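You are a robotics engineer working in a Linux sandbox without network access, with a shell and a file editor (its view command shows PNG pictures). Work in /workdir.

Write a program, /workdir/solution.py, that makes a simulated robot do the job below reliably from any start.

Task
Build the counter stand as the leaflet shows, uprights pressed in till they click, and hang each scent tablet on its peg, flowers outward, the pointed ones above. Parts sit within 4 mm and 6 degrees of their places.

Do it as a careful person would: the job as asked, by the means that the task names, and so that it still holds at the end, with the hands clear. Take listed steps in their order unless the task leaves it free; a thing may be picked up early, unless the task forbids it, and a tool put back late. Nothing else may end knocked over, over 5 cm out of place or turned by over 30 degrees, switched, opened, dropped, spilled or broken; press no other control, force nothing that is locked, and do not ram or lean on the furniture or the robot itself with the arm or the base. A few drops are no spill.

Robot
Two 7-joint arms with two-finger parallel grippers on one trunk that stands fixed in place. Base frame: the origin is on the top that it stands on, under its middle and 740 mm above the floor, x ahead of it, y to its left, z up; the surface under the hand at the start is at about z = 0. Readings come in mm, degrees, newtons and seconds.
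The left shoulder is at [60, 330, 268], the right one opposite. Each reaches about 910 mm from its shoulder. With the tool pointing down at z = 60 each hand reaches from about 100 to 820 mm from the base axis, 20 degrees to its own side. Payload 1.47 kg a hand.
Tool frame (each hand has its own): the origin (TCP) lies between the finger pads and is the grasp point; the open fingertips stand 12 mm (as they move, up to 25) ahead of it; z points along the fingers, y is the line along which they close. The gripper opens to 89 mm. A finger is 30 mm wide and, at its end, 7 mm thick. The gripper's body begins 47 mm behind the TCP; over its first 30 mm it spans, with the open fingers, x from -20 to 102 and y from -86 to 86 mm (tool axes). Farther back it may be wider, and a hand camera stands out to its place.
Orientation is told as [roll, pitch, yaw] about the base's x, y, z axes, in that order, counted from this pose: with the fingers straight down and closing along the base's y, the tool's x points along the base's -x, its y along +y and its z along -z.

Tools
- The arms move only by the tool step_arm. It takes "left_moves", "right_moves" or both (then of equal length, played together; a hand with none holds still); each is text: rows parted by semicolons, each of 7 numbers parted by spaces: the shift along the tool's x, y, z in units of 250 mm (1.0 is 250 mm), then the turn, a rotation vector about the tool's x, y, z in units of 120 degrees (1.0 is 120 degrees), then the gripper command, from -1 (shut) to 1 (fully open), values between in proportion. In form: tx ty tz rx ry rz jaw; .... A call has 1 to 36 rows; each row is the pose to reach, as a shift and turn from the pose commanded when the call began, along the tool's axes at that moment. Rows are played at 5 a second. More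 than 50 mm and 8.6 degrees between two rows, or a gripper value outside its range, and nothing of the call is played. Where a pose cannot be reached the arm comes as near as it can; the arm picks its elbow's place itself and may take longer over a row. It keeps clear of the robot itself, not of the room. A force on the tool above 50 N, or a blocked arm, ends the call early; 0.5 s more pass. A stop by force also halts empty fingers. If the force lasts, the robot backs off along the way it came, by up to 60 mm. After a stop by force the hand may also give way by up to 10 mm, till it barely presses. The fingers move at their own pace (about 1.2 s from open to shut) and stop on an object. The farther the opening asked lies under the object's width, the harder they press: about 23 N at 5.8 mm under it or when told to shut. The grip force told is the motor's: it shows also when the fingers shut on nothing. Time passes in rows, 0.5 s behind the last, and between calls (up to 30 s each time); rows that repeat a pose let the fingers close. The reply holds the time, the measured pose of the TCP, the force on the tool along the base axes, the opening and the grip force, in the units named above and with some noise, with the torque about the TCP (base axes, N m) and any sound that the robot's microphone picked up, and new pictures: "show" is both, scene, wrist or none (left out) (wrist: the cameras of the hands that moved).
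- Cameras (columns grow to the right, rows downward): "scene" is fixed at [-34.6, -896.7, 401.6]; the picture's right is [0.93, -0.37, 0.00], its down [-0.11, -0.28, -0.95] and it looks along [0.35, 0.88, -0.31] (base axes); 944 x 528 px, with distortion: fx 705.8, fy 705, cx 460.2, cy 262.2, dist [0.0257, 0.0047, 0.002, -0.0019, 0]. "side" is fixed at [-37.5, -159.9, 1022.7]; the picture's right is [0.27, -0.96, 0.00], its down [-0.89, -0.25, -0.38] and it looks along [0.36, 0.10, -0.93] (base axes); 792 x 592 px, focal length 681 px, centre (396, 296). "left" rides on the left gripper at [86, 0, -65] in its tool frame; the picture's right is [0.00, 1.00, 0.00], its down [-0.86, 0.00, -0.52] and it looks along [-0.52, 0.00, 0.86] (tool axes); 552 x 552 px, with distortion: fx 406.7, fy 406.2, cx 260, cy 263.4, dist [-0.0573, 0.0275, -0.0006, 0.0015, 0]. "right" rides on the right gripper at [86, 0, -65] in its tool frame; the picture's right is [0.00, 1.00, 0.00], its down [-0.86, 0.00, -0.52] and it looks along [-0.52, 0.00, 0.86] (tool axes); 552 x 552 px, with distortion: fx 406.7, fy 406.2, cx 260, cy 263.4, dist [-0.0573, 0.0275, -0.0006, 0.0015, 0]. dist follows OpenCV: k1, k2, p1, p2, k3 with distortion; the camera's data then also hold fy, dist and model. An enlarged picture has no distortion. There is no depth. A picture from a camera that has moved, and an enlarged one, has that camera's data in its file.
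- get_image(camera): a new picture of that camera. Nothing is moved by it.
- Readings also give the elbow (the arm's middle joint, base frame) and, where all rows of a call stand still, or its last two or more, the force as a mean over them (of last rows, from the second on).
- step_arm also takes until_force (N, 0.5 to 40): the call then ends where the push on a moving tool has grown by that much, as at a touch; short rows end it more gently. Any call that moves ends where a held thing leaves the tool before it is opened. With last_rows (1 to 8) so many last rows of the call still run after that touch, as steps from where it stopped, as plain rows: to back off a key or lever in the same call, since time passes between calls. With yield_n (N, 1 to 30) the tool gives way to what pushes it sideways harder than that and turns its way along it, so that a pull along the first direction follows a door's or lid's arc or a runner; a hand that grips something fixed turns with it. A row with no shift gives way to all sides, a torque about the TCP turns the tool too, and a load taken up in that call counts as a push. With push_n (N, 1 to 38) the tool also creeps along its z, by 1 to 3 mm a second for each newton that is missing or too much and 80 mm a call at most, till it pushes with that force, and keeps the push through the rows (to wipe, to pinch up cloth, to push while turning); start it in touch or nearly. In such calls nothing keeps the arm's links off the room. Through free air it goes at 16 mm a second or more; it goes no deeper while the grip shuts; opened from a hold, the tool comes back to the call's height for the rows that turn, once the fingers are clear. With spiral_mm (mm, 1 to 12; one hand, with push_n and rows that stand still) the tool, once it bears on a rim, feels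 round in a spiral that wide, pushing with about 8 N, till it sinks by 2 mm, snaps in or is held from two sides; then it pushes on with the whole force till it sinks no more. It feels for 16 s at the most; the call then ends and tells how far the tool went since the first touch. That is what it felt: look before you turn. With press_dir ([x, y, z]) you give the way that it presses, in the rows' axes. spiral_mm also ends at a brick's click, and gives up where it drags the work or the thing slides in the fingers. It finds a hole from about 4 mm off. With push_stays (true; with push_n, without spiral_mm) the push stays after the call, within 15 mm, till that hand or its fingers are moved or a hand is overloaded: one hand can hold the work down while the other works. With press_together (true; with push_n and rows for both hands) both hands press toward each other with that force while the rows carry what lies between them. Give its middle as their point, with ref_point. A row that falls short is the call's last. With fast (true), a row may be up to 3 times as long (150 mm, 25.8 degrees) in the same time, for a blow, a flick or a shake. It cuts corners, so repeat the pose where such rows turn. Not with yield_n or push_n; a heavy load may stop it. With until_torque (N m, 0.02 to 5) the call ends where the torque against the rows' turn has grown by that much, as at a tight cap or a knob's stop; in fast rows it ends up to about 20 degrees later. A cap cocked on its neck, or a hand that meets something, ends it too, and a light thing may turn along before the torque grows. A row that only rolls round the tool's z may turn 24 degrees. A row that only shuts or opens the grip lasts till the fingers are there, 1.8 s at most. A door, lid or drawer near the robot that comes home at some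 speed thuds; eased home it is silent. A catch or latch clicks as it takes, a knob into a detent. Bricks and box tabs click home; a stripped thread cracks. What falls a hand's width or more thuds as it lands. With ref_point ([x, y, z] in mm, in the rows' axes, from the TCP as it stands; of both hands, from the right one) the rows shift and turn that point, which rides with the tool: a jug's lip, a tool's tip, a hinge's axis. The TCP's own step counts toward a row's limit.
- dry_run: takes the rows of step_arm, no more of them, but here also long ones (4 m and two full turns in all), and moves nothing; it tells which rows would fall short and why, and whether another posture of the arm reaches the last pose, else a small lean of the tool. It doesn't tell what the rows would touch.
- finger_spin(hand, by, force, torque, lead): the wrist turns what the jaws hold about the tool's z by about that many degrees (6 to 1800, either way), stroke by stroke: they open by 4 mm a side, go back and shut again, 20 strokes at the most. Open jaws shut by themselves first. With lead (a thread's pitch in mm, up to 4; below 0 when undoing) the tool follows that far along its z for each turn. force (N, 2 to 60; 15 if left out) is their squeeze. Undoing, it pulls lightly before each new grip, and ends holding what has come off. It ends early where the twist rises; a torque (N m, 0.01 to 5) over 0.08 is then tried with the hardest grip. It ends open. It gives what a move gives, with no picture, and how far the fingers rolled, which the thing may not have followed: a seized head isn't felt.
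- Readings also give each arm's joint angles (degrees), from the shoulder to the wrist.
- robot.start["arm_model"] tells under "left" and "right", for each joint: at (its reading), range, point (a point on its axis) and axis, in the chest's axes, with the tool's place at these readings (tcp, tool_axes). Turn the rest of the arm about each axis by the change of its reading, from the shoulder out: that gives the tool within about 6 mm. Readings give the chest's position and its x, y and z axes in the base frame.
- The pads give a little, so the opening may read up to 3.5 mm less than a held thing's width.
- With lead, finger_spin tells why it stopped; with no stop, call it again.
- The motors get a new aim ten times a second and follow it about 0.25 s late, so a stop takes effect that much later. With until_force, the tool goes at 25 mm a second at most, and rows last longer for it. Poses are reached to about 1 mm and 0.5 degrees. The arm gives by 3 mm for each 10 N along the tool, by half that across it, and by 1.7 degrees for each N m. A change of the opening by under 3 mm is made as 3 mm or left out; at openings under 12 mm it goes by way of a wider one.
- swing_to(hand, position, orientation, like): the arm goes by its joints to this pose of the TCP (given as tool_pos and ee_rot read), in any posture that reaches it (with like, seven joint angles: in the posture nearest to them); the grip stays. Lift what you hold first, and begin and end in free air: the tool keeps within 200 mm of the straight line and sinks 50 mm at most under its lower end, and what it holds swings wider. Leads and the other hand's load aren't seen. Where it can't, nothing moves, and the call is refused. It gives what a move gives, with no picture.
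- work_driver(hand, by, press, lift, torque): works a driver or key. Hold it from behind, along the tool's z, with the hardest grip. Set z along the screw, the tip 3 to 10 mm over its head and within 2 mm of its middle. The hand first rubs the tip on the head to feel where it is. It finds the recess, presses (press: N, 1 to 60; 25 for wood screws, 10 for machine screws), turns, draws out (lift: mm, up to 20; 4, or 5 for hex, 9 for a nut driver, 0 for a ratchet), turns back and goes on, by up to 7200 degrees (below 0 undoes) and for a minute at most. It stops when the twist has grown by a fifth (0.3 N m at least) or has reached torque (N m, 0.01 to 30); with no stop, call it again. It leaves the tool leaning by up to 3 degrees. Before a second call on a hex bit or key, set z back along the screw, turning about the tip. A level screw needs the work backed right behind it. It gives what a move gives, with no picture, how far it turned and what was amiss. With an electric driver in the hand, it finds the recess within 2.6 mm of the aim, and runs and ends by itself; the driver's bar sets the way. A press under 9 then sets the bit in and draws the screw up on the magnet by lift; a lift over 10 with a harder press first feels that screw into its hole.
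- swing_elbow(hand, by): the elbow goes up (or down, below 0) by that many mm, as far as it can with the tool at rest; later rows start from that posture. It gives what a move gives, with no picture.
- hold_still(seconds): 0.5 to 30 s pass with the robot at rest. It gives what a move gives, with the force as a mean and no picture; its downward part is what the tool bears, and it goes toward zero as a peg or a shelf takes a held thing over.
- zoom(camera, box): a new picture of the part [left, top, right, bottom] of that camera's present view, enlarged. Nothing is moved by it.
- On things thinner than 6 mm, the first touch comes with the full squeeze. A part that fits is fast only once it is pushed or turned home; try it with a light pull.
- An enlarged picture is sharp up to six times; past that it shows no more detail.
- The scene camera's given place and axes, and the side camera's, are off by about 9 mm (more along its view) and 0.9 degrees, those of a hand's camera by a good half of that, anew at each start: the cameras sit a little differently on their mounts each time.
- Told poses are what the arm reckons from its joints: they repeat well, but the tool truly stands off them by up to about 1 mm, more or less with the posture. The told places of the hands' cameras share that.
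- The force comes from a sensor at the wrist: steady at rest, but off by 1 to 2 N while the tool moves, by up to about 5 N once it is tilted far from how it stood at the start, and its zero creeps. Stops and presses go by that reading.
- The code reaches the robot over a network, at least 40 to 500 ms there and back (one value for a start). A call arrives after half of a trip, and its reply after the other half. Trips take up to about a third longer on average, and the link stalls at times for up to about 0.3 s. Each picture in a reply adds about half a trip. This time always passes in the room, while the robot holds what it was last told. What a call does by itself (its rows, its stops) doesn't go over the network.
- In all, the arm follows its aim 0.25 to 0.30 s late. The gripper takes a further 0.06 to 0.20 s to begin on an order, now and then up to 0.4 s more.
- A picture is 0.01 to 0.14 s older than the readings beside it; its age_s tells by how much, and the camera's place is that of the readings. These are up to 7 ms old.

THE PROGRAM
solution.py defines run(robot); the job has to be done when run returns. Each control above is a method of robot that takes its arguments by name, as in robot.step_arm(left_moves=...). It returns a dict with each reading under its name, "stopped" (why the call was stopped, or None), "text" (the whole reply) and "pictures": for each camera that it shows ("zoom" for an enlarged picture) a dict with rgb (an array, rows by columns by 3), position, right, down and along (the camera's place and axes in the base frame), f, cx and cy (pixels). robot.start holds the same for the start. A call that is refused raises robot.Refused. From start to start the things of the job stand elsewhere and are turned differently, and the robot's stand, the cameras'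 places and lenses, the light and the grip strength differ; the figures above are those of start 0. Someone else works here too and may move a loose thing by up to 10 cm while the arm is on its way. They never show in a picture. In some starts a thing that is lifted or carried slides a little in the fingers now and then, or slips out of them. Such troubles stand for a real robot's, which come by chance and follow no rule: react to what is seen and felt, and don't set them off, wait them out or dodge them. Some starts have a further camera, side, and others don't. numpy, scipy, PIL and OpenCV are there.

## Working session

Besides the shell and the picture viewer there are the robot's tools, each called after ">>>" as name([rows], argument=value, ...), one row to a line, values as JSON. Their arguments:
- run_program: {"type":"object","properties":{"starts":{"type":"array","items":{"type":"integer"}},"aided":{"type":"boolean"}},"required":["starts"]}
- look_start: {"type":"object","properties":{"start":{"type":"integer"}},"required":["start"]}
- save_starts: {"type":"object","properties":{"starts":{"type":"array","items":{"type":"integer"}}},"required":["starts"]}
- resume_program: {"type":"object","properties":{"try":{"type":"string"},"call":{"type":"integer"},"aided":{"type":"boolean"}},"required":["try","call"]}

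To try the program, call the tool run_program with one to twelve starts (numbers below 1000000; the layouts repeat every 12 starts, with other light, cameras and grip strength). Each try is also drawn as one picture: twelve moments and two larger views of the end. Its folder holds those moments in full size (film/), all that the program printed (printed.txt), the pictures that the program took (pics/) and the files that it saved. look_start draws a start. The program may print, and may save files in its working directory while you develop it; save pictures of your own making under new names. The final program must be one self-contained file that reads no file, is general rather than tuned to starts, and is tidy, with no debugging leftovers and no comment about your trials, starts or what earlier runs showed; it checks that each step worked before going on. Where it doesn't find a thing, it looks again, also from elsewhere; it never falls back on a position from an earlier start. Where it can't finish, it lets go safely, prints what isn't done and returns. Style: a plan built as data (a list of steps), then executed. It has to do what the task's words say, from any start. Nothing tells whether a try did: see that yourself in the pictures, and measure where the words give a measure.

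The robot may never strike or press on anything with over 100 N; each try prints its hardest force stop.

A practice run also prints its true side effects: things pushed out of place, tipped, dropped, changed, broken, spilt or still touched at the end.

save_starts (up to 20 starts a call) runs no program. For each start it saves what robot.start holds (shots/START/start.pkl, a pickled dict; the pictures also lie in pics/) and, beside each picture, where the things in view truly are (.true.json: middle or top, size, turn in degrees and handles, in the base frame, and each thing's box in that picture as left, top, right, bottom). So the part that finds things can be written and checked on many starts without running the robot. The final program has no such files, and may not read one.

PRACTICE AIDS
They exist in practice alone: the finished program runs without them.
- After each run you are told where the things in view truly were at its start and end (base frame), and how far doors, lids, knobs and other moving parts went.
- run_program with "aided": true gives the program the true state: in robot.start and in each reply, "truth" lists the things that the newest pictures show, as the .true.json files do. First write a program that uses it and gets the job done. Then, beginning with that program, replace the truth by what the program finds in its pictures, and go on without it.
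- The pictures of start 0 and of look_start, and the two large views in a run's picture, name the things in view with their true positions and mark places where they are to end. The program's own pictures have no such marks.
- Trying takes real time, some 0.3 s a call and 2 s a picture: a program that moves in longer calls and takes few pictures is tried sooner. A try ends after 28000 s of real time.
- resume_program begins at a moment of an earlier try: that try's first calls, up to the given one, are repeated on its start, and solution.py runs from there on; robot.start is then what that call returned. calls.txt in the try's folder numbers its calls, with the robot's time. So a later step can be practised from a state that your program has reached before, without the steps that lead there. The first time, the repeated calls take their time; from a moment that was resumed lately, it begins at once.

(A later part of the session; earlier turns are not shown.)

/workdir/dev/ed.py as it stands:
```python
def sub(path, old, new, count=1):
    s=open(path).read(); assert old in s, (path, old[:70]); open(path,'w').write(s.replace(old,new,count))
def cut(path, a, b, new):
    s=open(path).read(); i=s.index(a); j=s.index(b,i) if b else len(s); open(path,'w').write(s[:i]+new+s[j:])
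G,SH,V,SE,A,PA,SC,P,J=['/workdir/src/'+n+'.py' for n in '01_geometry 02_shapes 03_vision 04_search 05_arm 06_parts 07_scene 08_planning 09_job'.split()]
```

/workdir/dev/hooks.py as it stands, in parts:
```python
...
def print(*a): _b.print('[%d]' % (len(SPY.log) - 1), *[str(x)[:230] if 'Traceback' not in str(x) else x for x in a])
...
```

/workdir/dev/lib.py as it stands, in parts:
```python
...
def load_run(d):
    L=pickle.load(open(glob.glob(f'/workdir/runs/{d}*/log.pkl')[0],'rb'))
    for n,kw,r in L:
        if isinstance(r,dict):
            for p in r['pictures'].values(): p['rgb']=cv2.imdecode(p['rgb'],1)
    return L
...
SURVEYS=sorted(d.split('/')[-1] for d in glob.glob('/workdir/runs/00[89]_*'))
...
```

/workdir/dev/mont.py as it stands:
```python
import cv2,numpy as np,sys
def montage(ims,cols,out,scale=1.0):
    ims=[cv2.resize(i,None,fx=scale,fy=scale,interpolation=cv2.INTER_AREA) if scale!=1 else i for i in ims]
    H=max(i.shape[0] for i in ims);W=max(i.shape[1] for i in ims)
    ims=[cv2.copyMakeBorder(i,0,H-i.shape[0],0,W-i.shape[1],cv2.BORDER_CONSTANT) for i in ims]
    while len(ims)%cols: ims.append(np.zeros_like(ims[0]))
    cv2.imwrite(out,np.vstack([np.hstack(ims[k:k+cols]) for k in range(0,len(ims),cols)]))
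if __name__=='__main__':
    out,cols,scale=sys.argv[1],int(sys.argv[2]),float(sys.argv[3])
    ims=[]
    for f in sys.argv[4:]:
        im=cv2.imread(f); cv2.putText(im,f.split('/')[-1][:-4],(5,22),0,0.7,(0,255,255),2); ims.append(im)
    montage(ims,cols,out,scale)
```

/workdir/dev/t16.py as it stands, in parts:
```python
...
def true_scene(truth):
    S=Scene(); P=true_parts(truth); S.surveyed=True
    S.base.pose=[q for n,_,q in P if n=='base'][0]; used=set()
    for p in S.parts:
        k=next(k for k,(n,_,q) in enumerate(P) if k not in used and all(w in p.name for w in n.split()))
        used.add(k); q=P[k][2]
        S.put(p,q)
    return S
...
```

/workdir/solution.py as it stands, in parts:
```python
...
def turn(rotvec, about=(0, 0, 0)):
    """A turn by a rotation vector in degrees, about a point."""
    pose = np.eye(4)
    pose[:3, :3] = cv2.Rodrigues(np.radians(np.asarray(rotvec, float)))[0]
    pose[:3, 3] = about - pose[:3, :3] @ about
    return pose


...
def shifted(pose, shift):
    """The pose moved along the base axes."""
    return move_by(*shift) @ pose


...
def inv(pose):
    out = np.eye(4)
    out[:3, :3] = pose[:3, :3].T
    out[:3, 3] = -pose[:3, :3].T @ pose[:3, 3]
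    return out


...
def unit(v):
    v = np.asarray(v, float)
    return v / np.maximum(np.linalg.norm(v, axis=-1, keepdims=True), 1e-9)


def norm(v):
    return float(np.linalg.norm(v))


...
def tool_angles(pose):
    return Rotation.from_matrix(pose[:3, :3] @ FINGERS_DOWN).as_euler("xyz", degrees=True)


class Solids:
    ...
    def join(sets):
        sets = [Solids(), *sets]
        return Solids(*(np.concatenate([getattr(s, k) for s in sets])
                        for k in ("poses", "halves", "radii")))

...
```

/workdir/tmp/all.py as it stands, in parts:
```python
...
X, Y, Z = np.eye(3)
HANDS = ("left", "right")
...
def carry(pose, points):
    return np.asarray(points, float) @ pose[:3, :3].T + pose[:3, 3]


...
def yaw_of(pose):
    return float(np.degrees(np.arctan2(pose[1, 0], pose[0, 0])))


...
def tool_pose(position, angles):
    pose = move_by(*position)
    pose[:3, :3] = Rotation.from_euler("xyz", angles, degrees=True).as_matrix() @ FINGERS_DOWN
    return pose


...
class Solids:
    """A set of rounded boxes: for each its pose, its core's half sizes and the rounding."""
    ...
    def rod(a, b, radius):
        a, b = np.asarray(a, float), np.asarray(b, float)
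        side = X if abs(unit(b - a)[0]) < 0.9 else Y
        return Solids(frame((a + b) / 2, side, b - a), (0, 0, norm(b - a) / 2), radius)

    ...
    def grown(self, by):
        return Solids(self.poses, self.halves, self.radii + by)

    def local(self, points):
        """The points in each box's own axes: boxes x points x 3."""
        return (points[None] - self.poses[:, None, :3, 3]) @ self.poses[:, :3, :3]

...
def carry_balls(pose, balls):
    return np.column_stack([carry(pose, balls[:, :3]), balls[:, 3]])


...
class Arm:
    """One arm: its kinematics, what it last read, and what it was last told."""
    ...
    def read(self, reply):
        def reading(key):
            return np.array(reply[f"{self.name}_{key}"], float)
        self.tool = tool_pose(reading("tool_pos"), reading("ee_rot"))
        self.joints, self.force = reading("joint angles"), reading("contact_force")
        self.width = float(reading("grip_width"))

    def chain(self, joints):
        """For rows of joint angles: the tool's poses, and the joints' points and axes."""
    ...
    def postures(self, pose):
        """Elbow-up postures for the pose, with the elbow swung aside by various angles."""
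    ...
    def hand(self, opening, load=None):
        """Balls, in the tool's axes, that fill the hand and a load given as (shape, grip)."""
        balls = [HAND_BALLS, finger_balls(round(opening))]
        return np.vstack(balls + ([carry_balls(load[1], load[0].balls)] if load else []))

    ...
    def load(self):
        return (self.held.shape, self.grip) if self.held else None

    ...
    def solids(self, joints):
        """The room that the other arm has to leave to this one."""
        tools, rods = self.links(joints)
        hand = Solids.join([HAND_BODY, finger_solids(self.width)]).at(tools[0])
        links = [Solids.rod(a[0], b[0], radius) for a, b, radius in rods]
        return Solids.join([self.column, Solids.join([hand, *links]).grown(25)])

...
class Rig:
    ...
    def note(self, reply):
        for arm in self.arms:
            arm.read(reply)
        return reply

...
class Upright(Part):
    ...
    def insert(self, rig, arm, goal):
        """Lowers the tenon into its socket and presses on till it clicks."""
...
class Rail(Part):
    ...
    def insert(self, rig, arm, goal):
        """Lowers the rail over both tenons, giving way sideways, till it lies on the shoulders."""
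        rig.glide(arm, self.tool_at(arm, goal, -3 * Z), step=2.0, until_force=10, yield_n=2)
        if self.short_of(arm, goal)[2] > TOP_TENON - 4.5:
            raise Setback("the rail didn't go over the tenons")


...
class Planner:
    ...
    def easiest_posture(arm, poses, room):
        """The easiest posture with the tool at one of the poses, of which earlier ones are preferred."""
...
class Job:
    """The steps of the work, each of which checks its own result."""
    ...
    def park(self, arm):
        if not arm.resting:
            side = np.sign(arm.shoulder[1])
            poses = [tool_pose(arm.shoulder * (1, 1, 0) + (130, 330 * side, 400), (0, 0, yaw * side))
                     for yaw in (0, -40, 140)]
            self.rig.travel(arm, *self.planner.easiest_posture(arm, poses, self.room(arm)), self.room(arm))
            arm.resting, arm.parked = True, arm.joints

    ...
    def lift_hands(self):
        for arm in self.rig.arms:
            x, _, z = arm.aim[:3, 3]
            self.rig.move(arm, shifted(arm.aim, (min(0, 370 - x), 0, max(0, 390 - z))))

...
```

```bash
cd /workdir; export OMP_NUM_THREADS=1; cat > dev/t24.py <<'EOF'
from lib import *
for s in range(0,26):
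    f=f'/workdir/shots/{s}/start.pkl'
    if os.path.exists(f):
        r=pickle.load(open(f,'rb')); print(s,{k:np.round(p['position']).astype(int).tolist() for k,p in r['pictures'].items() if k in('scene','side')}, np.round(r['arm_model']['right']['point'][1]))
r=pickle.load(open('/workdir/shots/0/start.pkl','rb'))
for h in HANDS:
    arm=Arm(h,r); side=np.sign(arm.shoulder[1])
    for off in ((130,330,400),(130,480,400),(250,480,420),(330,450,420),(0,560,420)):
        for yaw in (0,-40,140):
            P=tool_pose(arm.shoulder*(1,1,0)+(off[0],off[1]*side,off[2]),(0,0,yaw*side)); Q=arm.postures(P)
            if len(Q): q=min(Q,key=lambda q:abs(q[2])); print(h,off,yaw,q.round(),arm.chain(q)[1][0][[2,3]].round())  if yaw==0 else None
EOF
python3 dev/t24.py
```

```text
0 {'scene': [-35, -897, 402], 'side': [-38, -160, 1023]} [  60. -330.    0.]
1 {'scene': [242, -830, 330], 'side': [-34, 6, 1026]} [  60. -330.    0.]
2 {'scene': [72, 791, 499], 'side': [68, -216, 1065]} [  60. -330.    0.]
3 {'scene': [242, -937, 484], 'side': [-14, 5, 1044]} [  60. -330.    0.]
4 {'scene': [216, -875, 527], 'side': [79, 72, 1029]} [  60. -330.    0.]
5 {'scene': [129, -900, 530], 'side': [-33, -22, 1081]} [  60. -330.    0.]
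6 {'scene': [-18, -1162, 334], 'side': [232, -340, 1126]} [  60. -330.    0.]
7 {'scene': [205, -896, 516], 'side': [673, 33, 1019]} [  60. -330.    0.]
8 {'scene': [-20, 1177, 612], 'side': [604, -243, 1348]} [  60. -330.    0.]
9 {'scene': [-40, -830, 419], 'side': [616, -35, 1045]} [  60. -330.    0.]
10 {'scene': [152, -806, 392], 'side': [99, -159, 1053]} [  60. -330.    0.]
11 {'scene': [-87, 12, 782], 'side': [224, -68, 1070]} [  60. -330.    0.]
12 {'scene': [294, 765, 438], 'side': [-569, -1477, 1585]} [  60. -330.    0.]
13 {'scene': [618, 831, 420], 'side': [-252, 840, 993]} [  60. -330.    0.]
14 {'scene': [9, -893, 419], 'side': [188, -154, 1450]} [  60. -330.    0.]
15 {'scene': [-17, -915, 342], 'side': [105, -71, 1084]} [  60. -330.    0.]
16 {'scene': [-228, -1147, 369], 'side': [301, 196, 1402]} [  60. -330.    0.]
17 {'scene': [-34, -856, 555], 'side': [-115, -75, 1421]} [  60. -330.    0.]
18 {'scene': [-28, -925, 545], 'side': [193, 56, 1063]} [  60. -330.    0.]
19 {'scene': [-31, -855, 448], 'side': [502, -345, 1029]} [  60. -330.    0.]
20 {'scene': [-62, -1046, 614], 'side': [201, 427, 1365]} [  60. -330.    0.]
21 {'scene': [-15, -846, 404], 'side': [105, 694, 609]} [  60. -330.    0.]
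22 {'scene': [144, -769, 514], 'side': [30, -122, 1052]} [  60. -330.    0.]
23 {'scene': [548, -712, 439], 'side': [-120, 112, 1013]} [  60. -330.    0.]
24 {'scene': [328, 752, 470], 'side': [-180, 378, 810]} [  60. -330.    0.]
25 {'scene': [210, -788, 485], 'side': [-26, 175, 1020]} [  60. -330.    0.]
left (130, 330, 400) 0 [-69. -22.   0. 110.   0.  92. 111.] [[ 20. 228. 540.]
 [ 37. 273. 559.]]
left (130, 480, 400) 0 [-75.   6.  -0.  81.   0.  93. 105.] [[ 68. 359. 559.]
 [ 82. 410. 554.]]
left (250, 480, 420) 0 [-62.  18.  -0.  61.   0. 100. 117.] [[103. 412. 546.]
 [126. 456. 530.]]
left (330, 450, 420) 0 [-54.  24.  -0.  54.   0. 103. 126.] [[129. 424. 537.]
 [158. 463. 516.]]
left (0, 560, 420) 0 [-90.  24.  -0.  53.   0. 103.  90.] [[ 60. 450. 535.]
 [ 60. 498. 514.]]
right (130, 330, 400) 0 [-69. -22.   0. 110.   0.  92. 111.] [[  20. -228.  539.]
 [  37. -273.  559.]]
right (130, 480, 400) 0 [-75.   6.  -0.  81.   0.  93. 105.] [[  68. -359.  559.]
 [  81. -410.  554.]]
right (250, 480, 420) 0 [-62.  18.  -0.  61.   0. 100. 118.] [[ 102. -412.  546.]
 [ 125. -456.  530.]]
right (330, 450, 420) 0 [-54.  23.  -0.  54.   0. 103. 126.] [[ 129. -424.  537.]
 [ 157. -463.  516.]]
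right (0, 560, 420) 0 [-90.  24.  -0.  53.   0. 103.  90.] [[  60. -450.  535.]
 [  60. -498.  514.]]
```

```bash
cd /workdir; export OMP_NUM_THREADS=1; cat > dev/t25.py <<'EOF'
from lib import *
ims=[]
for s,k in ((12,'side'),(13,'side'),(8,'scene'),(6,'scene'),(16,'side'),(20,'side'),(13,'scene'),(23,'scene'),(2,'scene')):
    r=pickle.load(open(f'/workdir/shots/{s}/start.pkl','rb')); im=np.asarray(r['pictures'][k]['rgb'],np.uint8)[...,::-1]
    ims.append(cv2.resize(im,(560,380),interpolation=cv2.INTER_AREA))
cv2.imwrite('tmp/a.png',np.vstack([np.hstack(ims[i:i+3]) for i in (0,3,6)]))
EOF
python3 dev/t25.py
```

```text
(no output)
```

View /workdir/tmp/a.png

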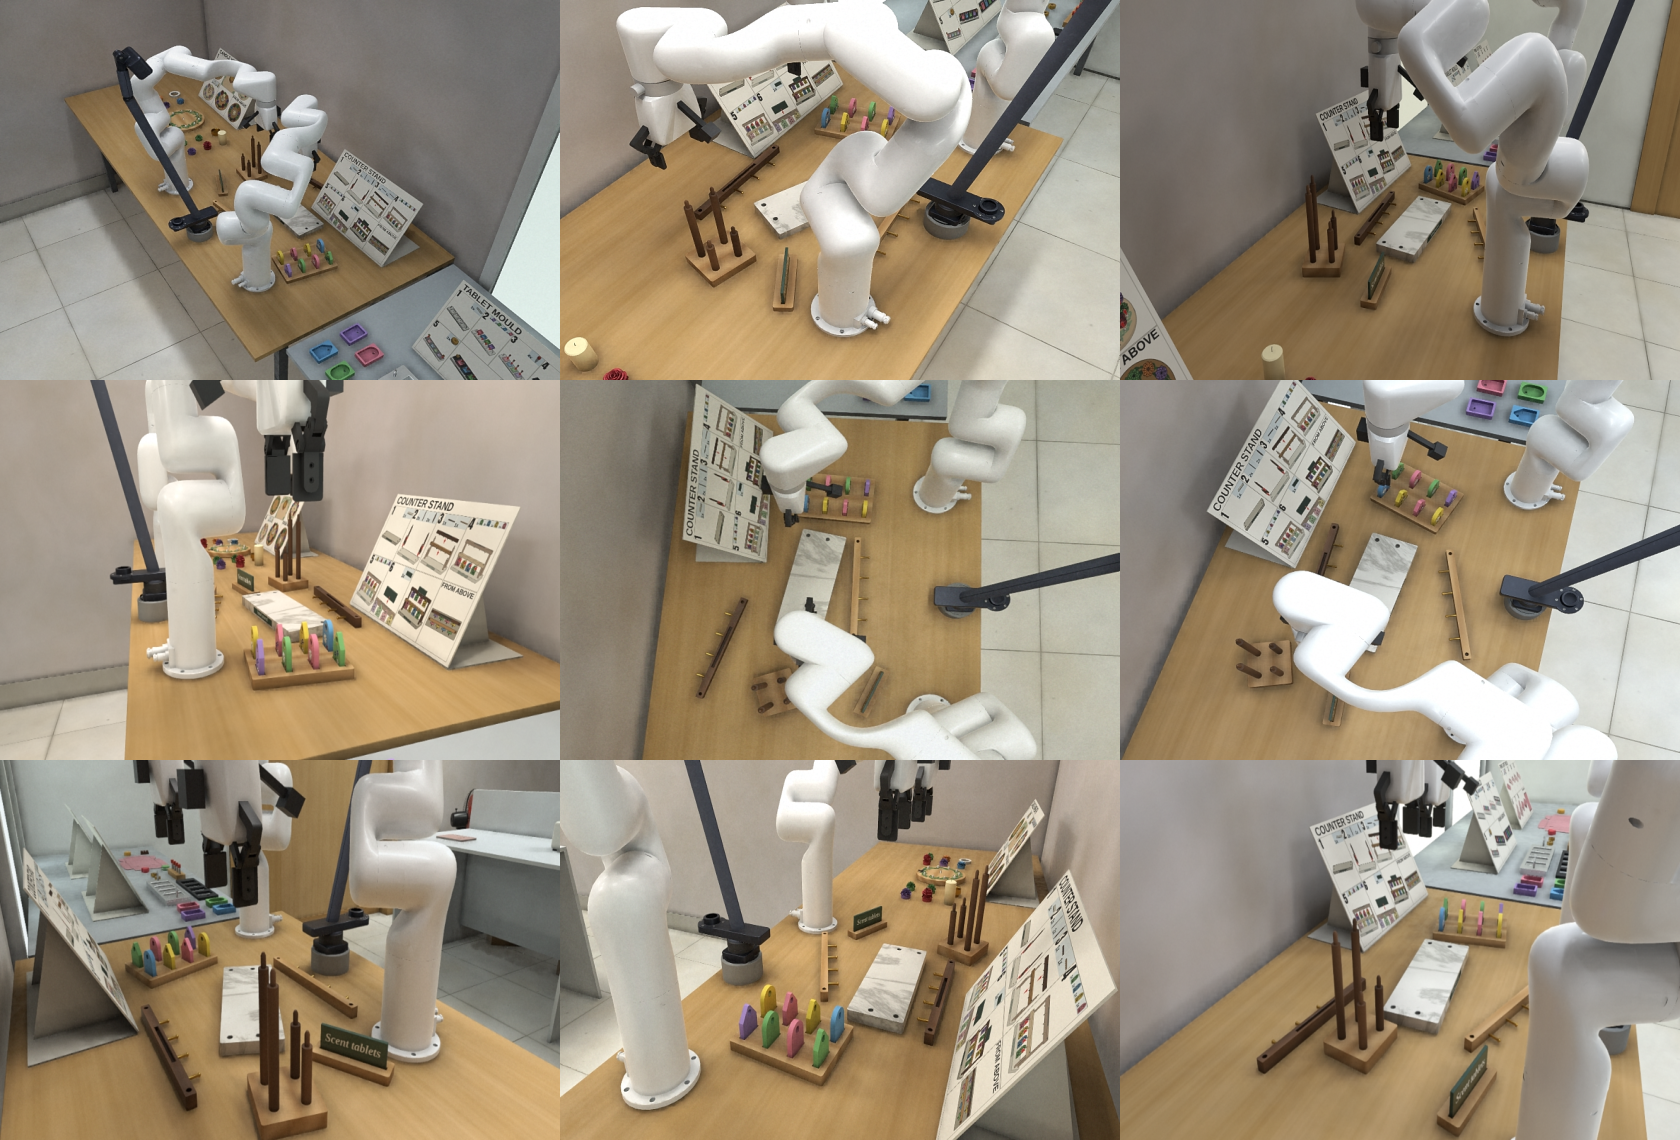

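```bash
cd /workdir; export OMP_NUM_THREADS=1; cat > tmp/exp2.py <<'EOF'

def run(robot):
    import pickle
    np.set_printoptions(suppress=True, precision=0, linewidth=200)
    job = Job(robot); rig = job.rig; L, R = rig.arms; job.lift_hands(); data = []
    rng = np.random.default_rng(1)
    def sw(arm, q):
        pose = arm.chain(q)[0][0]
        try:
            r = rig.note(robot.swing_to(hand=arm.name, position=pose[:3, 3].tolist(), orientation=tool_angles(pose).tolist(), like=q.tolist()))
            arm.aim = pose; ok = True
            if r['stopped']: print('stopped', r['stopped'])
        except robot.Refused: ok = False
        if arm is L: data.append(('swing', L.joints.copy() if ok else q, R.joints.copy(), ok))
        return ok
    home = L.postures(tool_pose((330, -60, 330), (0, 0, 0)))[0]
    for pk in ([-90, 24, 0, 53, 0, 103, 90], [-100, 50, 0, 30, 0, 60, 90]):
        print('park', pk, R.chain(np.array(pk, float))[0][0][:3, 3], R.chain(np.array(pk, float))[1][0][[3, 5]])
        sw(R, np.array([-69, -22, 0, 110, 0, 92, 111.])) if pk[1] == 24 else None
        print(sw(R, np.array(pk, float)), R.joints)
        for k in range(16):
            while True:
                a = rng.uniform(-70, 50); tgt = tool_pose((60 + 95 * np.cos(np.radians(a)), -330 + 95 * np.sin(np.radians(a)), rng.choice([130, 130, 200, 290])), (rng.normal() * 8, rng.uniform(-20, 10), 0)) @ turn(rng.uniform(-180, 180) * Z)
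                Q = L.postures(tgt); Q0 = L.postures(shifted(tgt, (190, 40, 20)))
                if len(Q) and len(Q0) and np.abs(Q[0] - Q0[0]).max() < 60: break
            a, b = Q0[0], Q[0]
            if not (sw(L, np.r_[home[:6], a[6]]) and sw(L, a)): print('start refused'); continue
            lo, hi = 0, 1
            for _ in range(4):
                t = (lo + hi) / 2
                if sw(L, a + t * (b - a)): lo = t
                else: hi = t
            p = L.tool.copy(); ch = inv(p) @ shifted(p, unit(tgt[:3, 3] - p[:3, 3]) * 90)
            rows = ';'.join(' '.join('%.4f' % v for v in [*(ch[:3, 3] * t / 250), 0, 0, 0, 1]) for t in np.arange(1, 10) / 9)
            txt = robot.dry_run(left_moves=rows)['text']
            print(p[:3, 3], tool_angles(p), 'r=%d' % norm(p[:2, 3] - (60, -330)), txt[22:105])
            sw(L, a)
        sw(L, home)
    pickle.dump(data, open('data.pkl', 'wb'))
EOF
cat src/*.py tmp/exp2.py > solution.py; python3 -m py_compile solution.py
```

```text
(no output)
```

>>> run_program(starts=[102], aided=true)

```text
start 102: the program ran to its end; ended at 292 s after 263 calls; force stops 0; side effects: none; picture: runs/013_start102/film.png
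truly, at the start (base frame, mm): marble stand base middle [324.0, -136.0, 12.0], turned -83.0 degrees; plain peg rail middle [155.0, 3.0, 11.0], turned 74.0 degrees; arched scent tablet middle [281.0, -450.0, 37.0], turned -97.0 degrees; arched scent tablet middle [182.0, -370.0, 37.0], turned -97.0 degrees; arched scent tablet middle [341.0, -388.0, 37.0], turned -97.0 degrees; arched scent tablet middle [227.0, -443.0, 37.0], turned -97.0 degrees; slotted peg rail middle [477.0, -115.0, 11.0], turned -92.0 degrees; pointed scent tablet middle [175.0, -437.0, 37.0], turned -97.0 degrees; pointed scent tablet middle [334.0, -456.0, 37.0], turned -97.0 degrees; pointed scent tablet middle [235.0, -376.0, 37.0], turned -97.0 degrees; pointed scent tablet middle [289.0, -382.0, 37.0], turned -97.0 degrees; header sign middle [285.0, 128.0, 31.0], turned -79.0 degrees; short upright middle [411.0, 171.0, 65.0], turned -81.0 degrees; short upright middle [420.0, 116.0, 65.0], turned -81.0 degrees; tall upright middle [460.0, 179.0, 107.0], turned -81.0 degrees; tall upright middle [469.0, 124.0, 107.0], turned -81.0 degrees
truly, at the end (base frame, mm): marble stand base middle [324.0, -136.0, 12.0], turned -83.0 degrees; plain peg rail middle [155.0, 3.0, 11.0], turned 74.0 degrees; arched scent tablet middle [281.0, -450.0, 37.0], turned -97.0 degrees; arched scent tablet middle [182.0, -370.0, 37.0], turned -97.0 degrees; arched scent tablet middle [341.0, -388.0, 37.0], turned -97.0 degrees; arched scent tablet middle [227.0, -443.0, 37.0], turned -97.0 degrees; slotted peg rail middle [477.0, -115.0, 11.0], turned -92.0 degrees; pointed scent tablet middle [175.0, -437.0, 37.0], turned -97.0 degrees; pointed scent tablet middle [334.0, -456.0, 37.0], turned -97.0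 degrees; pointed scent tablet middle [235.0, -376.0, 37.0], turned -97.0 degrees; pointed scent tablet middle [289.0, -382.0, 37.0], turned -97.0 degrees; header sign middle [285.0, 128.0, 31.0], turned -79.0 degrees; short upright middle [411.0, 171.0, 65.0], turned -81.0 degrees; short upright middle [420.0, 116.0, 65.0], turned -81.0 degrees; tall upright middle [460.0, 179.0, 107.0], turned -81.0 degrees; tall upright middle [469.0, 124.0, 107.0], turned -81.0 degrees
 7, 8, 9 (row 1: the arm would meet the other arm; short
[ 258. -240.  143.] [   6.   12. -124.] r=217 hort: row 2, 3, 4, 5, 6, 7, 8, 9 (row 2: the arm would meet the other arm; short by
[ 262. -265.  213.] [ -6.   7. -46.] r=211 hort: row 2, 3, 4, 5, 6, 7, 8, 9 (row 2: the arm would meet the other arm; short by
park [-100, 50, 0, 30, 0, 60, 90] [  -79. -1117.   412.] [[  15. -584.  416.]
 [ -41. -903.  552.]]
True [-99.  51.  -5.  28.   4.  62.  89.]
[ 250. -295.  209.] [   8.    6. -159.] r=192 hort: row 1, 2, 3, 4, 5, 6, 7, 8, 9 (row 1: the arm would meet the other arm; short
[ 263. -303.  211.] [ -2.   5. 174.] r=204 hort: row 2, 3, 4, 5, 6, 7, 8, 9 (row 2: the arm would meet the other arm; short by
[ 182. -251.  136.] [ -3.   5. -38.] r=144 hort: row 1, 2, 3, 4, 5, 6, 7, 8, 9 (row 1: the arm would meet the other arm; short
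[ 230. -277.  209.] [ 13.  -1. 171.] r=178 hort: row 2, 3, 4, 5, 6, 7, 8, 9 (row 2: the arm would meet the other arm; short by
[ 236. -267.  210.] [  2. -16.  76.] r=186 hort: row 1, 2, 3, 4, 5, 6, 7, 8, 9 (row 1: the arm would meet the other arm; short
[ 220. -285.  298.] [-12.   6. -14.] r=165 hort: row 1, 2, 3, 4, 5, 6, 7, 8, 9 (row 1: the arm would meet the other arm; short
[ 232. -283.  139.] [ -4.   1. 168.] r=178 hort: row 1, 2, 3, 4, 5, 6, 7, 8, 9 (row 1: the arm would meet the other arm; short
[ 280. -372.  147.] [  14.   12. -163.] r=223 hort: row 1, 2, 3, 4, 5, 6, 7, 8, 9 (row 1: the arm would meet the other arm; short
[ 291. -359.  146.] [-12.  10. 109.] r=233 hort: row 1, 2, 3, 4, 5, 6, 7, 8, 9 (row 1: the arm would meet the other arm; short
[ 238. -330.  138.] [   6.  -11. -163.] r=178 hort: row 1, 2, 3, 4, 5, 6, 7, 8, 9 (row 1: the arm would meet the other arm; short
[ 195. -285.  134.] [ 17.  -6. 172.] r=141 hort: row 2, 3, 4, 5, 6, 7, 8, 9 (row 2: the arm would meet the other arm; short by
[ 274. -298.  142.] [-19. -12.  26.] r=215 hort: row 2, 3, 4, 5, 6, 7, 8, 9 (row 2: the arm would meet the other arm; short by
[ 285. -288.  143.] [ -9.  17. 149.] r=229 hort: row 1, 2, 3, 4, 5, 6, 7, 8, 9 (row 1: the arm would meet the other arm; short
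[ 284. -355.  215.] [ -5.  19. 145.] r=225 hort: row 2, 3, 4, 5, 6, 7, 8, 9 (row 2: the arm would meet the other arm; short by
[ 223. -250.  139.] [ -8.   6. 132.] r=181 hort: row 2, 3, 4, 5, 6, 7, 8, 9 (row 2: the arm would meet the other arm; short by
[ 292. -343.  146.] [  14.   12. -153.] r=231 hort: row 2, 3, 4, 5, 6, 7, 8, 9 (row 2: the arm would meet the other arm; short by
```

```bash
cd /workdir; export OMP_NUM_THREADS=1; cat > dev/t26.py <<'EOF'
from lib import *
st=pickle.load(open('/workdir/runs/011_start102/log.pkl','rb'))[0][2]; Lm,Rm=Arm('left',st),Arm('right',st)
D=[(Lm,Rm,q,qo,ok) for _,q,qo,ok in pickle.load(open('/workdir/runs/013_start102/data.pkl','rb'))]
for d in sorted(glob.glob('/workdir/runs/01[01]_*')):
    if not os.path.exists(d+'/log.pkl'): continue
    L=pickle.load(open(d+'/log.pkl','rb')); last=L[0][2]; arms={h:Arm(h,last) for h in HANDS}; seen=set()
    for n,kw,r in L:
        if isinstance(r,dict): last={**last,**r}
        if n in('swing_to','step_arm'):
            h=kw.get('hand') or ('left' if 'left_moves' in kw else 'right'); o=HANDS[h=='left']
            q=np.array(kw['like'] if isinstance(r,str) else last[h+'_joint angles']); key=tuple(q.round())
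            if key in seen or (isinstance(r,str) and np.abs(q-last[h+'_joint angles']).max()>12): continue
            seen.add(key); D.append((arms[h],arms[o],q,np.array(last[o+'_joint angles']),not isinstance(r,str)))
def pts(arm,q):
    T,p,ax=arm.chain(q); T=T[0];p=p[0];ax=ax[0]
    return dict(foot=p[1]*(1,1,0),sh=p[1],up=p[2],el=p[3],p4=p[4],wr=p[5],p6=p[6],fl=carry(T,(0,0,-172)),tcp=T[:3,3],cam=carry(T,(86,0,-65)))
def segd(a,b,c,d):
    t=np.linspace(0,1,25)[:,None]; P=a+t*(b-a); Q=c+t*(d-c); return np.linalg.norm(P[:,None]-Q,axis=-1).min()
segs=[('sh','up'),('up','el'),('el','p4'),('p4','wr'),('wr','p6'),('p6','fl'),('fl','tcp'),('cam','cam')]; osegs=[('foot','sh'),('sh','up'),('up','el'),('el','wr')]
print({k:v.round() for k,v in pts(Lm,D[5][2]).items()},Lm.points)
F=[];Y=[]
for a,o,q,qo,ok in D:
    A,B=pts(a,q),pts(o,qo); F.append([[segd(A[s[0]],A[s[1]],B[t[0]],B[t[1]]) for t in osegs] for s in segs]); Y.append(ok)
F=np.array(F);Y=np.array(Y); pickle.dump((D,F,Y),open('tmp/coll.pkl','wb'))
print(len(Y),Y.sum()); print('min ok');print(F[Y].min(0).round())
marg=(F[~Y]-F[Y].min(0)).reshape((~Y).sum(),-1); print(np.sort(marg.min(1)).round())
EOF
python3 dev/t26.py; head -18 runs/013_start102/printed.txt | cut -c1-60
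```

```text
{'foot': array([ 60., 330.,   0.]), 'sh': array([ 60., 330., 268.]), 'up': array([ 85., 238., 545.]), 'el': array([ 99., 191., 528.]), 'p4': array([179., -98., 345.]), 'wr': array([179., -98., 345.]), 'p6': array([ 213., -195.,  277.]), 'fl': array([ 214., -187.,  298.]), 'tcp': array([ 210., -249.,  138.]), 'cam': array([ 128., -205.,  193.])} [[ 59.8 329.9 268.1]
 [ 59.8 329.9 268.1]
 [  2.9 378.1 551.5]
 [ 36.7 340.1 564.7]
 [267.9  81.9 621. ]
 [267.9  81.9 621. ]
 [319.3  25.5 524.2]]
1752 1656
min ok
[[453. 371. 372. 403.]
 [419. 360. 363. 403.]
 [192. 191. 196. 218.]
 [192. 191. 196. 218.]
 [158. 158. 196. 216.]
 [158. 158. 212. 220.]
 [142. 155. 212. 220.]
 [118. 145. 202. 219.]]
[-54. -51. -46. -42. -36. -28. -27. -25. -24. -24. -24. -23. -22. -21. -20. -18. -17. -16. -15. -13. -12. -12. -12. -12. -11. -11. -11. -11. -10. -10. -10. -10.  -9.  -9.  -9.  -9.  -7.  -7.  -7.
  -7.  -6.  -6.  -5.  -3.  -2.  -0.   1.   1.   1.   1.   1.   1.   1.   2.   2.   2.   3.   3.   3.   3.   4.   4.   5.   5.   7.   7.   7.   8.   8.   8.   8.   8.   9.  10.  10.  10.  12.  13.
  13.  13.  13.  14.  14.  16.  16.  16.  21.  21.  25.  25.  25.  31.  32.  34.  37.  42.]
park [-90, 24, 0, 53, 0, 103, 90] [  60. -890.  420.] [[  60
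 [  60. -814.  667.]]
True [-90.  24.   1.  52.  -1. 103.  90.]
[ 210. -249.  138.] [-21.  -4. -14.] r=170 hort: row 1, 2, 3
[ 299. -304.  145.] [-1.  5. -4.] r=240 hort: row 2, 3, 4, 5
[ 244. -278.  300.] [  6.   5. 112.] r=191 hort: row 1, 2, 3
[ 203. -276.  296.] [   2.   -3. -110.] r=152 hort: row 1, 2
[ 234. -247.  141.] [   2.    6. -142.] r=192 hort: row 1, 2
[ 251. -269.  211.] [-0.  1. 92.] r=200 hort: row 2, 3, 4, 5
[ 232. -284.  298.] [  20.    0. -119.] r=177 hort: row 1, 2
[ 251. -304.  140.] [  -2.    7. -112.] r=192 hort: row 1, 2
[ 288. -362.  143.] [ 13.  -4. -95.] r=230 hort: row 1, 2, 3
[ 283. -286.  144.] [-4. -8. 29.] r=227 hort: row 1, 2, 3, 4
[ 282. -369.  146.] [ -1. -12. -28.] r=225 hort: row 1, 2, 3
[ 210. -251.  139.] [ -4.  -3. -93.] r=169 hort: row 1, 2, 3
[ 251. -314.  140.] [  4.   8. 152.] r=191 hort: row 1, 2, 3
[ 255. -276.  302.] [ -2.   4. 126.] r=202 hort: row 1, 2, 3
[ 258. -240.  143.] [   6.   12. -124.] r=217 hort: row 2, 3
```

```bash
cd /workdir; export OMP_NUM_THREADS=1; cat > dev/t27.py <<'EOF'
from lib import *
from scipy.optimize import minimize
D,F,Y=pickle.load(open('tmp/coll.pkl','rb')) if False else (None,None,None)
exec(open('dev/t26.py').read().split("segs=")[0].split('from lib import *')[1])
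def geo(arm,q):
    T,p,ax=arm.chain(q); T=T[0];p=p[0];ax=ax[0]
    fore=p[5]+ax[4]*((p[3]-p[5])@ax[4])
    return dict(T=T,p=p,ax=ax,fore=fore,fl=carry(T,(0,0,-172)))
def sd(P,c,d):
    t=np.clip((P-c)@(d-c)/max((d-c)@(d-c),1e-9),0,1); return np.linalg.norm(P-c-t[:,None]*(d-c),axis=1).min()
t=np.linspace(0,1,25)[:,None]
rows=[]
for a,o,q,qo,ok in D:
    A,B=geo(a,q),geo(o,qo); p,ax,T=A['p'],A['ax'],A['T']; po=B['p']
    mine={'fore':A['fore']+t*(p[5]-A['fore']),'wr':p[5][None],'wr+':(p[5]+60*ax[5])[None],'wr-':(p[5]-60*ax[5])[None],'j7':carry(T,[(0,0,-269)]),'fl':carry(T,[(0,0,-172)]),'body':carry(T,[(0,0,-100)]),'tcp':T[None,:3,3],'cam':carry(T,[(90,0,-75)]),'y':carry(T,[(0,50,-50),(0,-50,-50)])}
    col=[sd(P,po[1]*(1,1,0),po[1]) for P in mine.values()]; up=[sd(P,po[1],po[2]) for P in mine.values()]
    rows.append((ok,col,up,q,qo,a.name))
names=list(mine); C=np.array([r[1] for r in rows]);U=np.array([r[2] for r in rows]);Y=np.array([r[0] for r in rows])
print(names); print('col',C[Y].min(0).round()); print('up ',U[Y].min(0).round())
for k,r in enumerate(rows[:330]):
    if r[0] and min(min(r[1]),min(r[2]))<230 and (k+1<len(rows) and not rows[k+1][0] or not rows[k-1][0]) or not r[0] and (rows[k-1][0]):
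        if k<110: print(k,'ok ' if r[0] else 'NO ',np.array(r[1]).astype(int),np.array(r[2]).astype(int))
EOF
python3 dev/t27.py
```

```text
['fore', 'wr', 'wr+', 'wr-', 'j7', 'fl', 'body', 'tcp', 'cam', 'y']
col [192. 192. 248. 139. 192. 160. 153. 142. 111. 103.]
up  [191. 191. 183. 134. 158. 160. 156. 155. 134. 130.]
2 ok  [279 279 325 239 274 222 202 181 151 160] [279 279 325 239 272 222 205 222 164 173]
3 NO  [256 256 296 225 240 182 160 136 126 113] [256 256 296 225 237 182 165 190 144 132]
5 ok  [272 272 317 233 265 212 192 170 144 148] [272 272 317 233 263 212 195 214 159 162]
8 ok  [321 321 374 270 346 307 296 287 207 286] [313 313 370 255 325 306 297 311 210 294]
9 NO  [239 239 290 193 257 211 200 191 110 196] [227 227 284 173 227 209 202 230 119 210]
10 ok  [279 279 331 230 300 259 248 239 158 240] [269 269 326 212 275 257 249 268 163 251]
11 NO  [259 259 311 211 279 236 225 216 134 218] [248 248 305 192 252 233 226 249 141 231]
13 ok  [322 322 375 271 346 308 297 288 208 286] [314 314 371 256 326 307 297 311 211 294]
16 ok  [357 357 391 329 371 291 240 193 251 170] [305 305 352 263 283 246 221 193 224 158]
17 NO  [329 329 358 308 339 254 197 144 207 127] [273 273 315 239 242 201 174 144 174 110]
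23 ok  [346 346 382 317 355 277 229 190 274 172] [290 290 336 250 259 229 210 190 273 167]
24 NO  [323 323 353 302 328 244 190 142 234 132] [264 264 303 234 223 189 166 142 232 127]
25 ok  [334 334 367 309 341 260 209 166 254 152] [277 277 319 242 241 208 188 166 252 146]
30 NO  [226 226 272 188 207 169 171 181 262 173] [221 221 267 182 183 169 173 222 266 190]
31 ok  [260 260 311 214 248 217 218 229 309 217] [255 255 307 208 228 216 220 259 311 229]
37 NO  [279 279 322 242 283 220 193 188 184 141] [254 254 304 209 229 206 192 197 182 141]
38 ok  [314 314 361 271 321 266 242 237 231 190] [292 292 345 242 275 254 242 243 229 190]
44 ok  [315 315 355 283 316 246 209 194 268 163] [272 272 310 243 226 200 190 193 266 161]
45 NO  [297 297 329 274 296 216 169 144 226 120] [250 250 279 233 199 163 146 144 223 118]
47 ok  [309 309 347 279 309 237 198 180 256 150] [264 264 300 238 217 188 177 180 254 149]
51 ok  [220 220 272 172 232 193 190 193 244 149] [203 203 260 148 193 189 192 231 248 168]
52 NO  [183 183 231 144 192 144 140 143 197  99] [163 163 217 115 144 139 144 195 202 129]
55 ok  [298 298 354 244 317 287 285 289 341 246] [286 286 346 227 291 285 286 312 342 254]
57 ok  [234 234 292 179 251 231 241 262 265 203] [223 223 282 165 215 226 242 288 270 218]
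58 NO  [153 153 206 107 174 142 154 176 170 117] [136 136 192  85 119 135 158 221 183 151]
60 ok  [214 214 271 159 230 208 219 241 242 181] [202 202 260 145 190 203 220 270 248 200]
64 ok  [284 284 341 229 288 267 272 288 192 271] [278 278 336 222 266 266 273 311 200 280]
65 NO  [210 210 261 165 205 171 176 191  99 176] [201 201 253 155 172 169 179 230 119 194]
66 ok  [246 246 301 195 245 219 225 240 146 223] [239 239 295 187 218 218 226 270 158 236]
67 NO  [227 227 280 179 225 195 201 216 122 199] [219 219 273 170 195 194 203 249 138 215]
68 ok  [237 237 290 187 234 206 212 227 134 210] [229 229 284 178 206 205 214 259 148 225]
71 ok  [234 234 291 179 252 230 238 257 166 233] [224 224 282 166 216 225 239 283 178 243]
72 NO  [158 158 210 113 177 141 150 171  71 159] [140 140 195  91 119 132 153 214 103 177]
74 ok  [215 215 271 161 232 208 216 235 142 213] [203 203 261 146 192 202 217 264 157 225]
79 ok  [253 253 300 212 246 198 188 180 244 143] [250 250 299 206 229 198 190 220 251 161]
80 NO  [222 222 264 191 207 154 143 135 207 103] [220 220 263 185 188 154 147 189 217 130]
82 ok  [245 245 292 207 236 188 177 169 235 133] [243 243 290 201 219 188 180 212 242 153]
86 ok  [221 221 272 175 222 184 183 191 263 163] [216 216 269 169 196 183 186 229 266 179]
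87 NO  [187 187 234 150 183 137 136 143 217 119] [182 182 230 144 152 135 140 195 222 143]
93 NO  [337 337 374 307 346 271 226 192 257 162] [274 274 321 234 241 217 203 192 232 149]
94 ok  [364 364 406 328 377 309 270 242 302 208] [307 307 359 259 283 263 251 241 281 198]
99 ok  [275 275 329 224 261 245 256 278 338 244] [270 270 324 219 241 245 257 302 339 255]
100 NO  [205 205 250 170 181 148 159 181 244 152] [197 197 241 163 149 148 162 222 247 174]
101 ok  [237 237 288 192 219 196 207 229 290 196] [231 231 281 186 194 196 208 260 292 212]
102 NO  [221 221 269 180 199 172 183 205 267 174] [213 213 261 173 171 172 185 240 269 192]
103 ok  [229 229 278 187 209 184 195 217 279 185] [222 222 271 180 183 184 197 250 281 202]
107 NO  [297 297 339 262 307 240 206 187 178 152] [270 270 322 221 258 227 205 196 178 152]
108 ok  [333 333 379 294 348 286 254 235 222 200] [309 309 363 257 305 275 254 241 222 200]
109 ok  [315 315 359 277 327 263 230 212 199 177] [290 290 343 239 281 251 230 219 199 177]
```

```bash
cd /workdir; export OMP_NUM_THREADS=1; cat > dev/t28.py <<'EOF'
from lib import *
exec(open('dev/t26.py').read().split("segs=")[0].split('from lib import *')[1])
R=[]
for a,o,q,qo,ok in D:
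    _,p,ax=o.chain(qo); p=p[0]; ax=ax[0]; _,rods=o.links(qo)
    caps={'col':Solids.rod(p[1]*(1,1,0),p[1],0),'up':Solids.rod(p[1],p[2],0),'fore':Solids.rod(p[3],p[5],0)}
    tools,rods=a.links(q)
    links=np.vstack([np.c_[A[0]+np.linspace(0,1,7)[:,None]*(B-A)[0],np.full(7,r)] for A,B,r in rods]); hand=carry_balls(tools[0],a.hand(88))
    def gap(S,b):
        out=np.maximum(np.abs(S.local(b[:,:3]))-S.halves[:,None],0); return (np.linalg.norm(out,axis=-1)-b[:,3]).min()
    R.append([gap(S,b) for S in caps.values() for b in (links,hand)]+[qo[1],ok])
R=np.array(R); Y=R[:,-1]>0; print('col/links col/hand up/links up/hand fore/links fore/hand')
print('ok min',R[Y].min(0).round())
for far in (0,1):
    sel=(R[:,-2]>10)==far
    m=R[:,:6].min(1); print('parked far' if far else 'parked near'); print(' NO',np.sort(m[sel&~Y])[::-1].round().astype(int)); print(' OK',np.sort(m[sel&Y])[:60].round().astype(int))
for r in R[~Y&(R[:,-2]>10)]:
    if r[:6].min()>118: print(r.round())
EOF
python3 dev/t28.py; cat dev/t16.py
```

```text
col/links col/hand up/links up/hand fore/links fore/hand
ok min [115.  67. 113.  89. 150. 129. -56.   1.]
parked near
 NO [134 129 126 126 126 126 126 121 119 118 118 117 117 116 115 115 114 113 113 112 111 110 107 107 107 102 101  98  82]
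 OK [116 117 118 118 118 119 119 119 121 121 122 123 124 124 125 125 128 130 132 132 133 133 133 134 134 136 136 138 138 139 139 140 140 140 141 141 142 143 144 144 144 144 145 146 146 146 146 146 146
 146 148 149 149 153 155 156 157 157 159 159]
parked far
 NO [131 127 126 125 124 124 123 123 120 119 118 117 116 116 113 112 111 110 109 109 108 108 107 106 105 102 101 101 101 101 100 100  98  98  97  97  96  96  95  94  93  92  91  88  88  87  86  86  81
  81  81  79  78  76  75  74  73  72  71  66  62  61  60  59  55  47  34]
 OK [ 67  80  83  85 102 103 104 107 107 109 109 110 111 112 113 113 114 115 118 119 119 120 120 121 122 122 123 124 124 125 125 125 128 128 131 132 132 132 134 135 135 136 136 137 137 138 140 142 142
 142 143 144 144 144 145 146 146 147 149 149]
[195. 124. 182. 128. 289. 296.  24.   0.]
[149. 125. 142. 128. 287. 250.  24.   0.]
[228. 120. 196. 119. 279. 275.  24.   0.]
[236. 132. 205. 131. 286. 285.  24.   0.]
[187. 126. 185. 126. 331. 309.  50.   0.]
[210. 123. 210. 123. 396. 320.  50.   0.]
[279. 124. 276. 124. 403. 285.  50.   0.]
[155. 120. 155. 124. 349. 336.  50.   0.]
[130. 123. 130. 123. 348. 302.  50.   0.]
[150. 127. 147. 127. 305. 273.  50.   0.]
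[118. 129. 118. 131. 328. 289.  50.   0.]
# offline planner check on true layouts
from lib import *
class R: pass
def true_scene(truth):
    S=Scene(); P=true_parts(truth); S.surveyed=True
    S.base.pose=[q for n,_,q in P if n=='base'][0]; used=set()
    for p in S.parts:
        k=next(k for k,(n,_,q) in enumerate(P) if k not in used and all(w in p.name for w in n.split()))
        used.add(k); q=P[k][2]
        S.put(p,q)
    return S
if __name__=='__main__':
  for d in [SURVEYS[int(a)] for a in sys.argv[1:]]:
    L=load_run(d); _,truth=pickle.load(open(glob.glob(f'/workdir/runs/{d}*/tags.pkl')[0],'rb'))
    r=R(); r.start=L[0][2]; job=Job(r); S=job.scene=job.planner.scene=true_scene(truth)
    T=truth_things(truth); lf=[t for t in truth if 'leaflet' in t['name'] or 'COUNTER' in t['name']]
    S.leaflet.pose=pickle.load(open('tmp/leaflets.pkl','rb'))[d]
    for arm in job.rig.arms:
        s=np.sign(arm.shoulder[1]); arm.parked=job.planner.easiest_posture(arm,[tool_pose(arm.shoulder*(1,1,0)+(130,330*s,400),(0,0,0))],Solids())[0]; arm.joints=arm.parked; arm.resting=True
    out=d+': '
    for p in S.parts:
        t=time.time()
        try:
            arm,g,w,_=job.planner.choose(p)
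            for a in job.rig.arms: a.resting=a is not arm
            arm.joints=w.joints
            w2=job.planner.way_to_seat(arm,p,inv(g.tool),g.width)
            out+='%s%d%s%s%s%s; '%(arm.name[0],p.grasps.index(g),'' if w2 else ' STOP',''.join(' h%d'%h for x in(w,w2) if x and (h:=x.poses[0][2,3]-x.poses[1][2,3])<100),''.join(' q%d'%h for x in(w,w2) if x and abs(h:=x.joints[2])>35),' %.0fs'%(time.time()-t) if time.time()-t>3 else '')
        except Setback as e: out+='NONE(%s) %.0fs; '%(p.name,time.time()-t)
        p.placed=True; S.put(p,p.goal)
    print(out,flush=True)
```

```bash
cd /workdir; export OMP_NUM_THREADS=1; cat >> dev/t28.py <<'EOF'
print('---')
for z0,rl,ru in ((268,75,132),(230,75,132),(200,75,130),(170,75,128),(230,100,130)):
    G=[]
    for a,o,q,qo,ok in D:
        _,p,ax=o.chain(qo); p=p[0]; foot=p[1]*(1,1,0)
        S=Solids.join([Solids.rod(foot,p[1],rl),Solids.rod(foot+(z0-.1)*Z,p[1],ru),Solids.rod(p[1],p[2],ru),Solids.rod(p[3],p[5],ru)])
        tools,rods=a.links(q)
        links=np.vstack([np.c_[A[0]+np.linspace(0,1,7)[:,None]*(B-A)[0],np.full(7,r)] for A,B,r in rods]); hand=carry_balls(tools[0],a.hand(88))
        G.append(min(S.gap(links)-6,S.gap(hand)-2))
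    G=np.array(G); print(z0,rl,ru,'missed',G[~Y&(G>0)].round(),'excluded ok',(G[Y]<0).sum())
EOF
python3 dev/t28.py | sed -n '/---/,$p'
```

```text
---
268 75 132 missed [0.] excluded ok 116
230 75 132 missed [0.] excluded ok 63
200 75 130 missed [2.] excluded ok 57
170 75 128 missed [1. 4.] excluded ok 53
230 100 130 missed [2.] excluded ok 56
```

```bash
cd /workdir; export OMP_NUM_THREADS=1; python3 - <<'EOF'
import sys; sys.path.insert(0,'dev')
from ed import *
sub(A,'''        links = [Solids.rod(a[0], b[0], radius) for a, b, radius in rods]
        return Solids.join([self.column, Solids.join([hand, *links]).grown(25)])''','''        links = [Solids.rod(a[0], b[0], 60) for a, b, _ in rods]
        links.append(Solids.rod(self.shoulder - 38 * Z, self.shoulder, 60))
        return Solids.join([self.column.grown(22), hand.grown(40), Solids.join(links).grown(72)])''')
sub(A,'''        """The room that the other arm has to leave to this one."""''','''        """The room that the robot makes the other arm leave to this one."""''')
sub(J,"(130, 330 * side, 400)","(40, 540 * side, 420)")
sub('dev/t16.py',"(130,330*s,400)","(40,540*s,420)")
EOF
(python3 dev/t16.py 0 1 2 3 4 5 > tmp/o1.txt &  python3 dev/t16.py 6 7 8 9 10 11 > tmp/o2.txt; wait); cat tmp/o1.txt tmp/o2.txt
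```

```text
008_start15: l0; l0; l0; l0; l0; l1; l3 h65; l4 STOP; l1; l19 STOP; l19 STOP; l7 h65; l1 h25; l1; r0; 
009_start12: l0; l0 h65; l0; l0; l1; l1; l19 STOP; r15 STOP h20 q-46; r3; r13 STOP q-38; r12 STOP q-38; r4; r12 STOP; r10 STOP; r1 h25; 
009_start13: l0; l0; l0; l0; r2 h25 q-121; r0; NONE(pink arched tablet) 59s; l0 STOP; r1; r3 h65; l4; l2; l0; l0 3s; NONE(header sign) 0s; 
009_start14: l0; l0; l0; l0; l1; l1; r3; r10 STOP; r1; r8 STOP; r10 STOP; r2; l4; l0; NONE(header sign) 0s; 
009_start16: l0; l0; l0; l0; l0; l1; l3 h65; l8 STOP; l1; l8 STOP h25; l18 STOP; l6 h65; l0; l0; NONE(header sign) 0s; 
009_start17: l0; l0; l0; l0; l0; l1; l19 STOP; r15 STOP q-46; l1 h25; r11 STOP; r12 STOP; r4; r12 STOP; l4; r0; 
009_start18: l0; r0; r0; r0; r1; r0; r10 STOP; r15 STOP q48; r3; NONE(green arched tablet) 10s; r13 STOP; r4; r12 STOP; r10 STOP; r0; 
009_start19: l0; l0; l0; l0; l0; l0; r3; r3; r3; r3; r5; r2; r4; r2; r0; 
009_start20: l0; l0; l0; l0; l0; l1; l3; l3; l1; l1; l5 h25; l1; l1 3s; l1; l0; 
009_start21: l0; l0; l0; l0; l0; l1; l1; l1; l1; l3; l4; l0 h25; l0; l0; l0; 
009_start22: l0; l0; l0; l0; l0; l1; l2 STOP; l10 STOP; l1; l10 STOP; r12 STOP; l0; l4; l0 3s; l0; 
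009_start23: l0; l0; l0; l0; l0; l1; l3; l3 h25 q-107; l1; l8 STOP; l12 STOP h25; l0 3s; l0 3s; l0 3s; NONE(header sign) 0s; 
```

```bash
cd /workdir; export OMP_NUM_THREADS=1; cat > dev/t29.py <<'EOF'
from t16 import *
def setup(d):
    L=load_run(d); _,truth=pickle.load(open(glob.glob(f'/workdir/runs/{d}*/tags.pkl')[0],'rb'))
    r=R(); r.start=L[0][2]; job=Job(r); S=job.scene=job.planner.scene=true_scene(truth)
    S.leaflet.pose=pickle.load(open('tmp/leaflets.pkl','rb'))[d]
    for arm in job.rig.arms:
        s=np.sign(arm.shoulder[1]); arm.parked=job.planner.easiest_posture(arm,[tool_pose(arm.shoulder*(1,1,0)+(40,540*s,420),(0,0,0))],Solids())[0]; arm.joints=arm.parked; arm.resting=True
    return job,S
if __name__=='__main__':
  for d in SURVEYS:
    job,S=setup(d); sg=S.parts[-1]; tabs=S.parts[6:14]
    print(d,'sign',sg.pose[:2,3].round(),round(yaw_of(sg.pose)),'r',round(norm(sg.pose[:2,3]-(60,330))),'base',S.base.pose[:2,3].round(),round(yaw_of(S.base.pose)),'rack yaw',round(yaw_of(tabs[0].pose)),'r',[round(norm(t.pose[:2,3]-(60,-330))) for t in tabs])
EOF
python3 dev/t29.py
```

```text
008_start15 sign [276. 277.] -87 r 222 base [414. -17.] -96 rack yaw -105 r [286, 213, 355, 233, 182, 338, 258, 306]
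009_start12 sign [214. 229.] -112 r 184 base [354. -73.] -87 rack yaw -99 r [214, 114, 269, 160, 109, 267, 164, 216]
009_start13 sign [194. 337.] -58 r 134 base [271.  79.] -113 rack yaw -75 r [349, 251, 407, 295, 241, 402, 302, 355]
009_start14 sign [194. 248.] -103 r 157 base [360. -24.] -86 rack yaw -80 r [313, 200, 360, 261, 209, 365, 253, 306]
009_start16 sign [212. 267.] -113 r 165 base [387. -31.] -100 rack yaw -93 r [298, 207, 360, 244, 192, 351, 257, 309]
009_start17 sign [290. 265.] -86 r 239 base [367.  -5.] -84 rack yaw -85 r [226, 123, 280, 173, 122, 279, 175, 228]
009_start18 sign [285. 128.] -79 r 302 base [ 324. -136.] -83 rack yaw -97 r [251, 128, 287, 202, 157, 302, 181, 235]
009_start19 sign [269. 267.] -96 r 218 base [371. -18.] -86 rack yaw -53 r [385, 259, 391, 345, 310, 426, 300, 345]
009_start20 sign [364. 360.] -82 r 305 base [360.  74.] -94 rack yaw -107 r [295, 260, 376, 249, 209, 343, 294, 334]
009_start21 sign [290. 236.] -104 r 248 base [383. -17.] -93 rack yaw -97 r [339, 260, 408, 286, 235, 391, 308, 358]
009_start22 sign [327. 349.] -77 r 268 base [369.  73.] -90 rack yaw -78 r [237, 178, 310, 185, 136, 287, 218, 263]
009_start23 sign [221. 354.] -117 r 163 base [363.  89.] -89 rack yaw -94 r [233, 223, 317, 193, 161, 278, 248, 280]
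```

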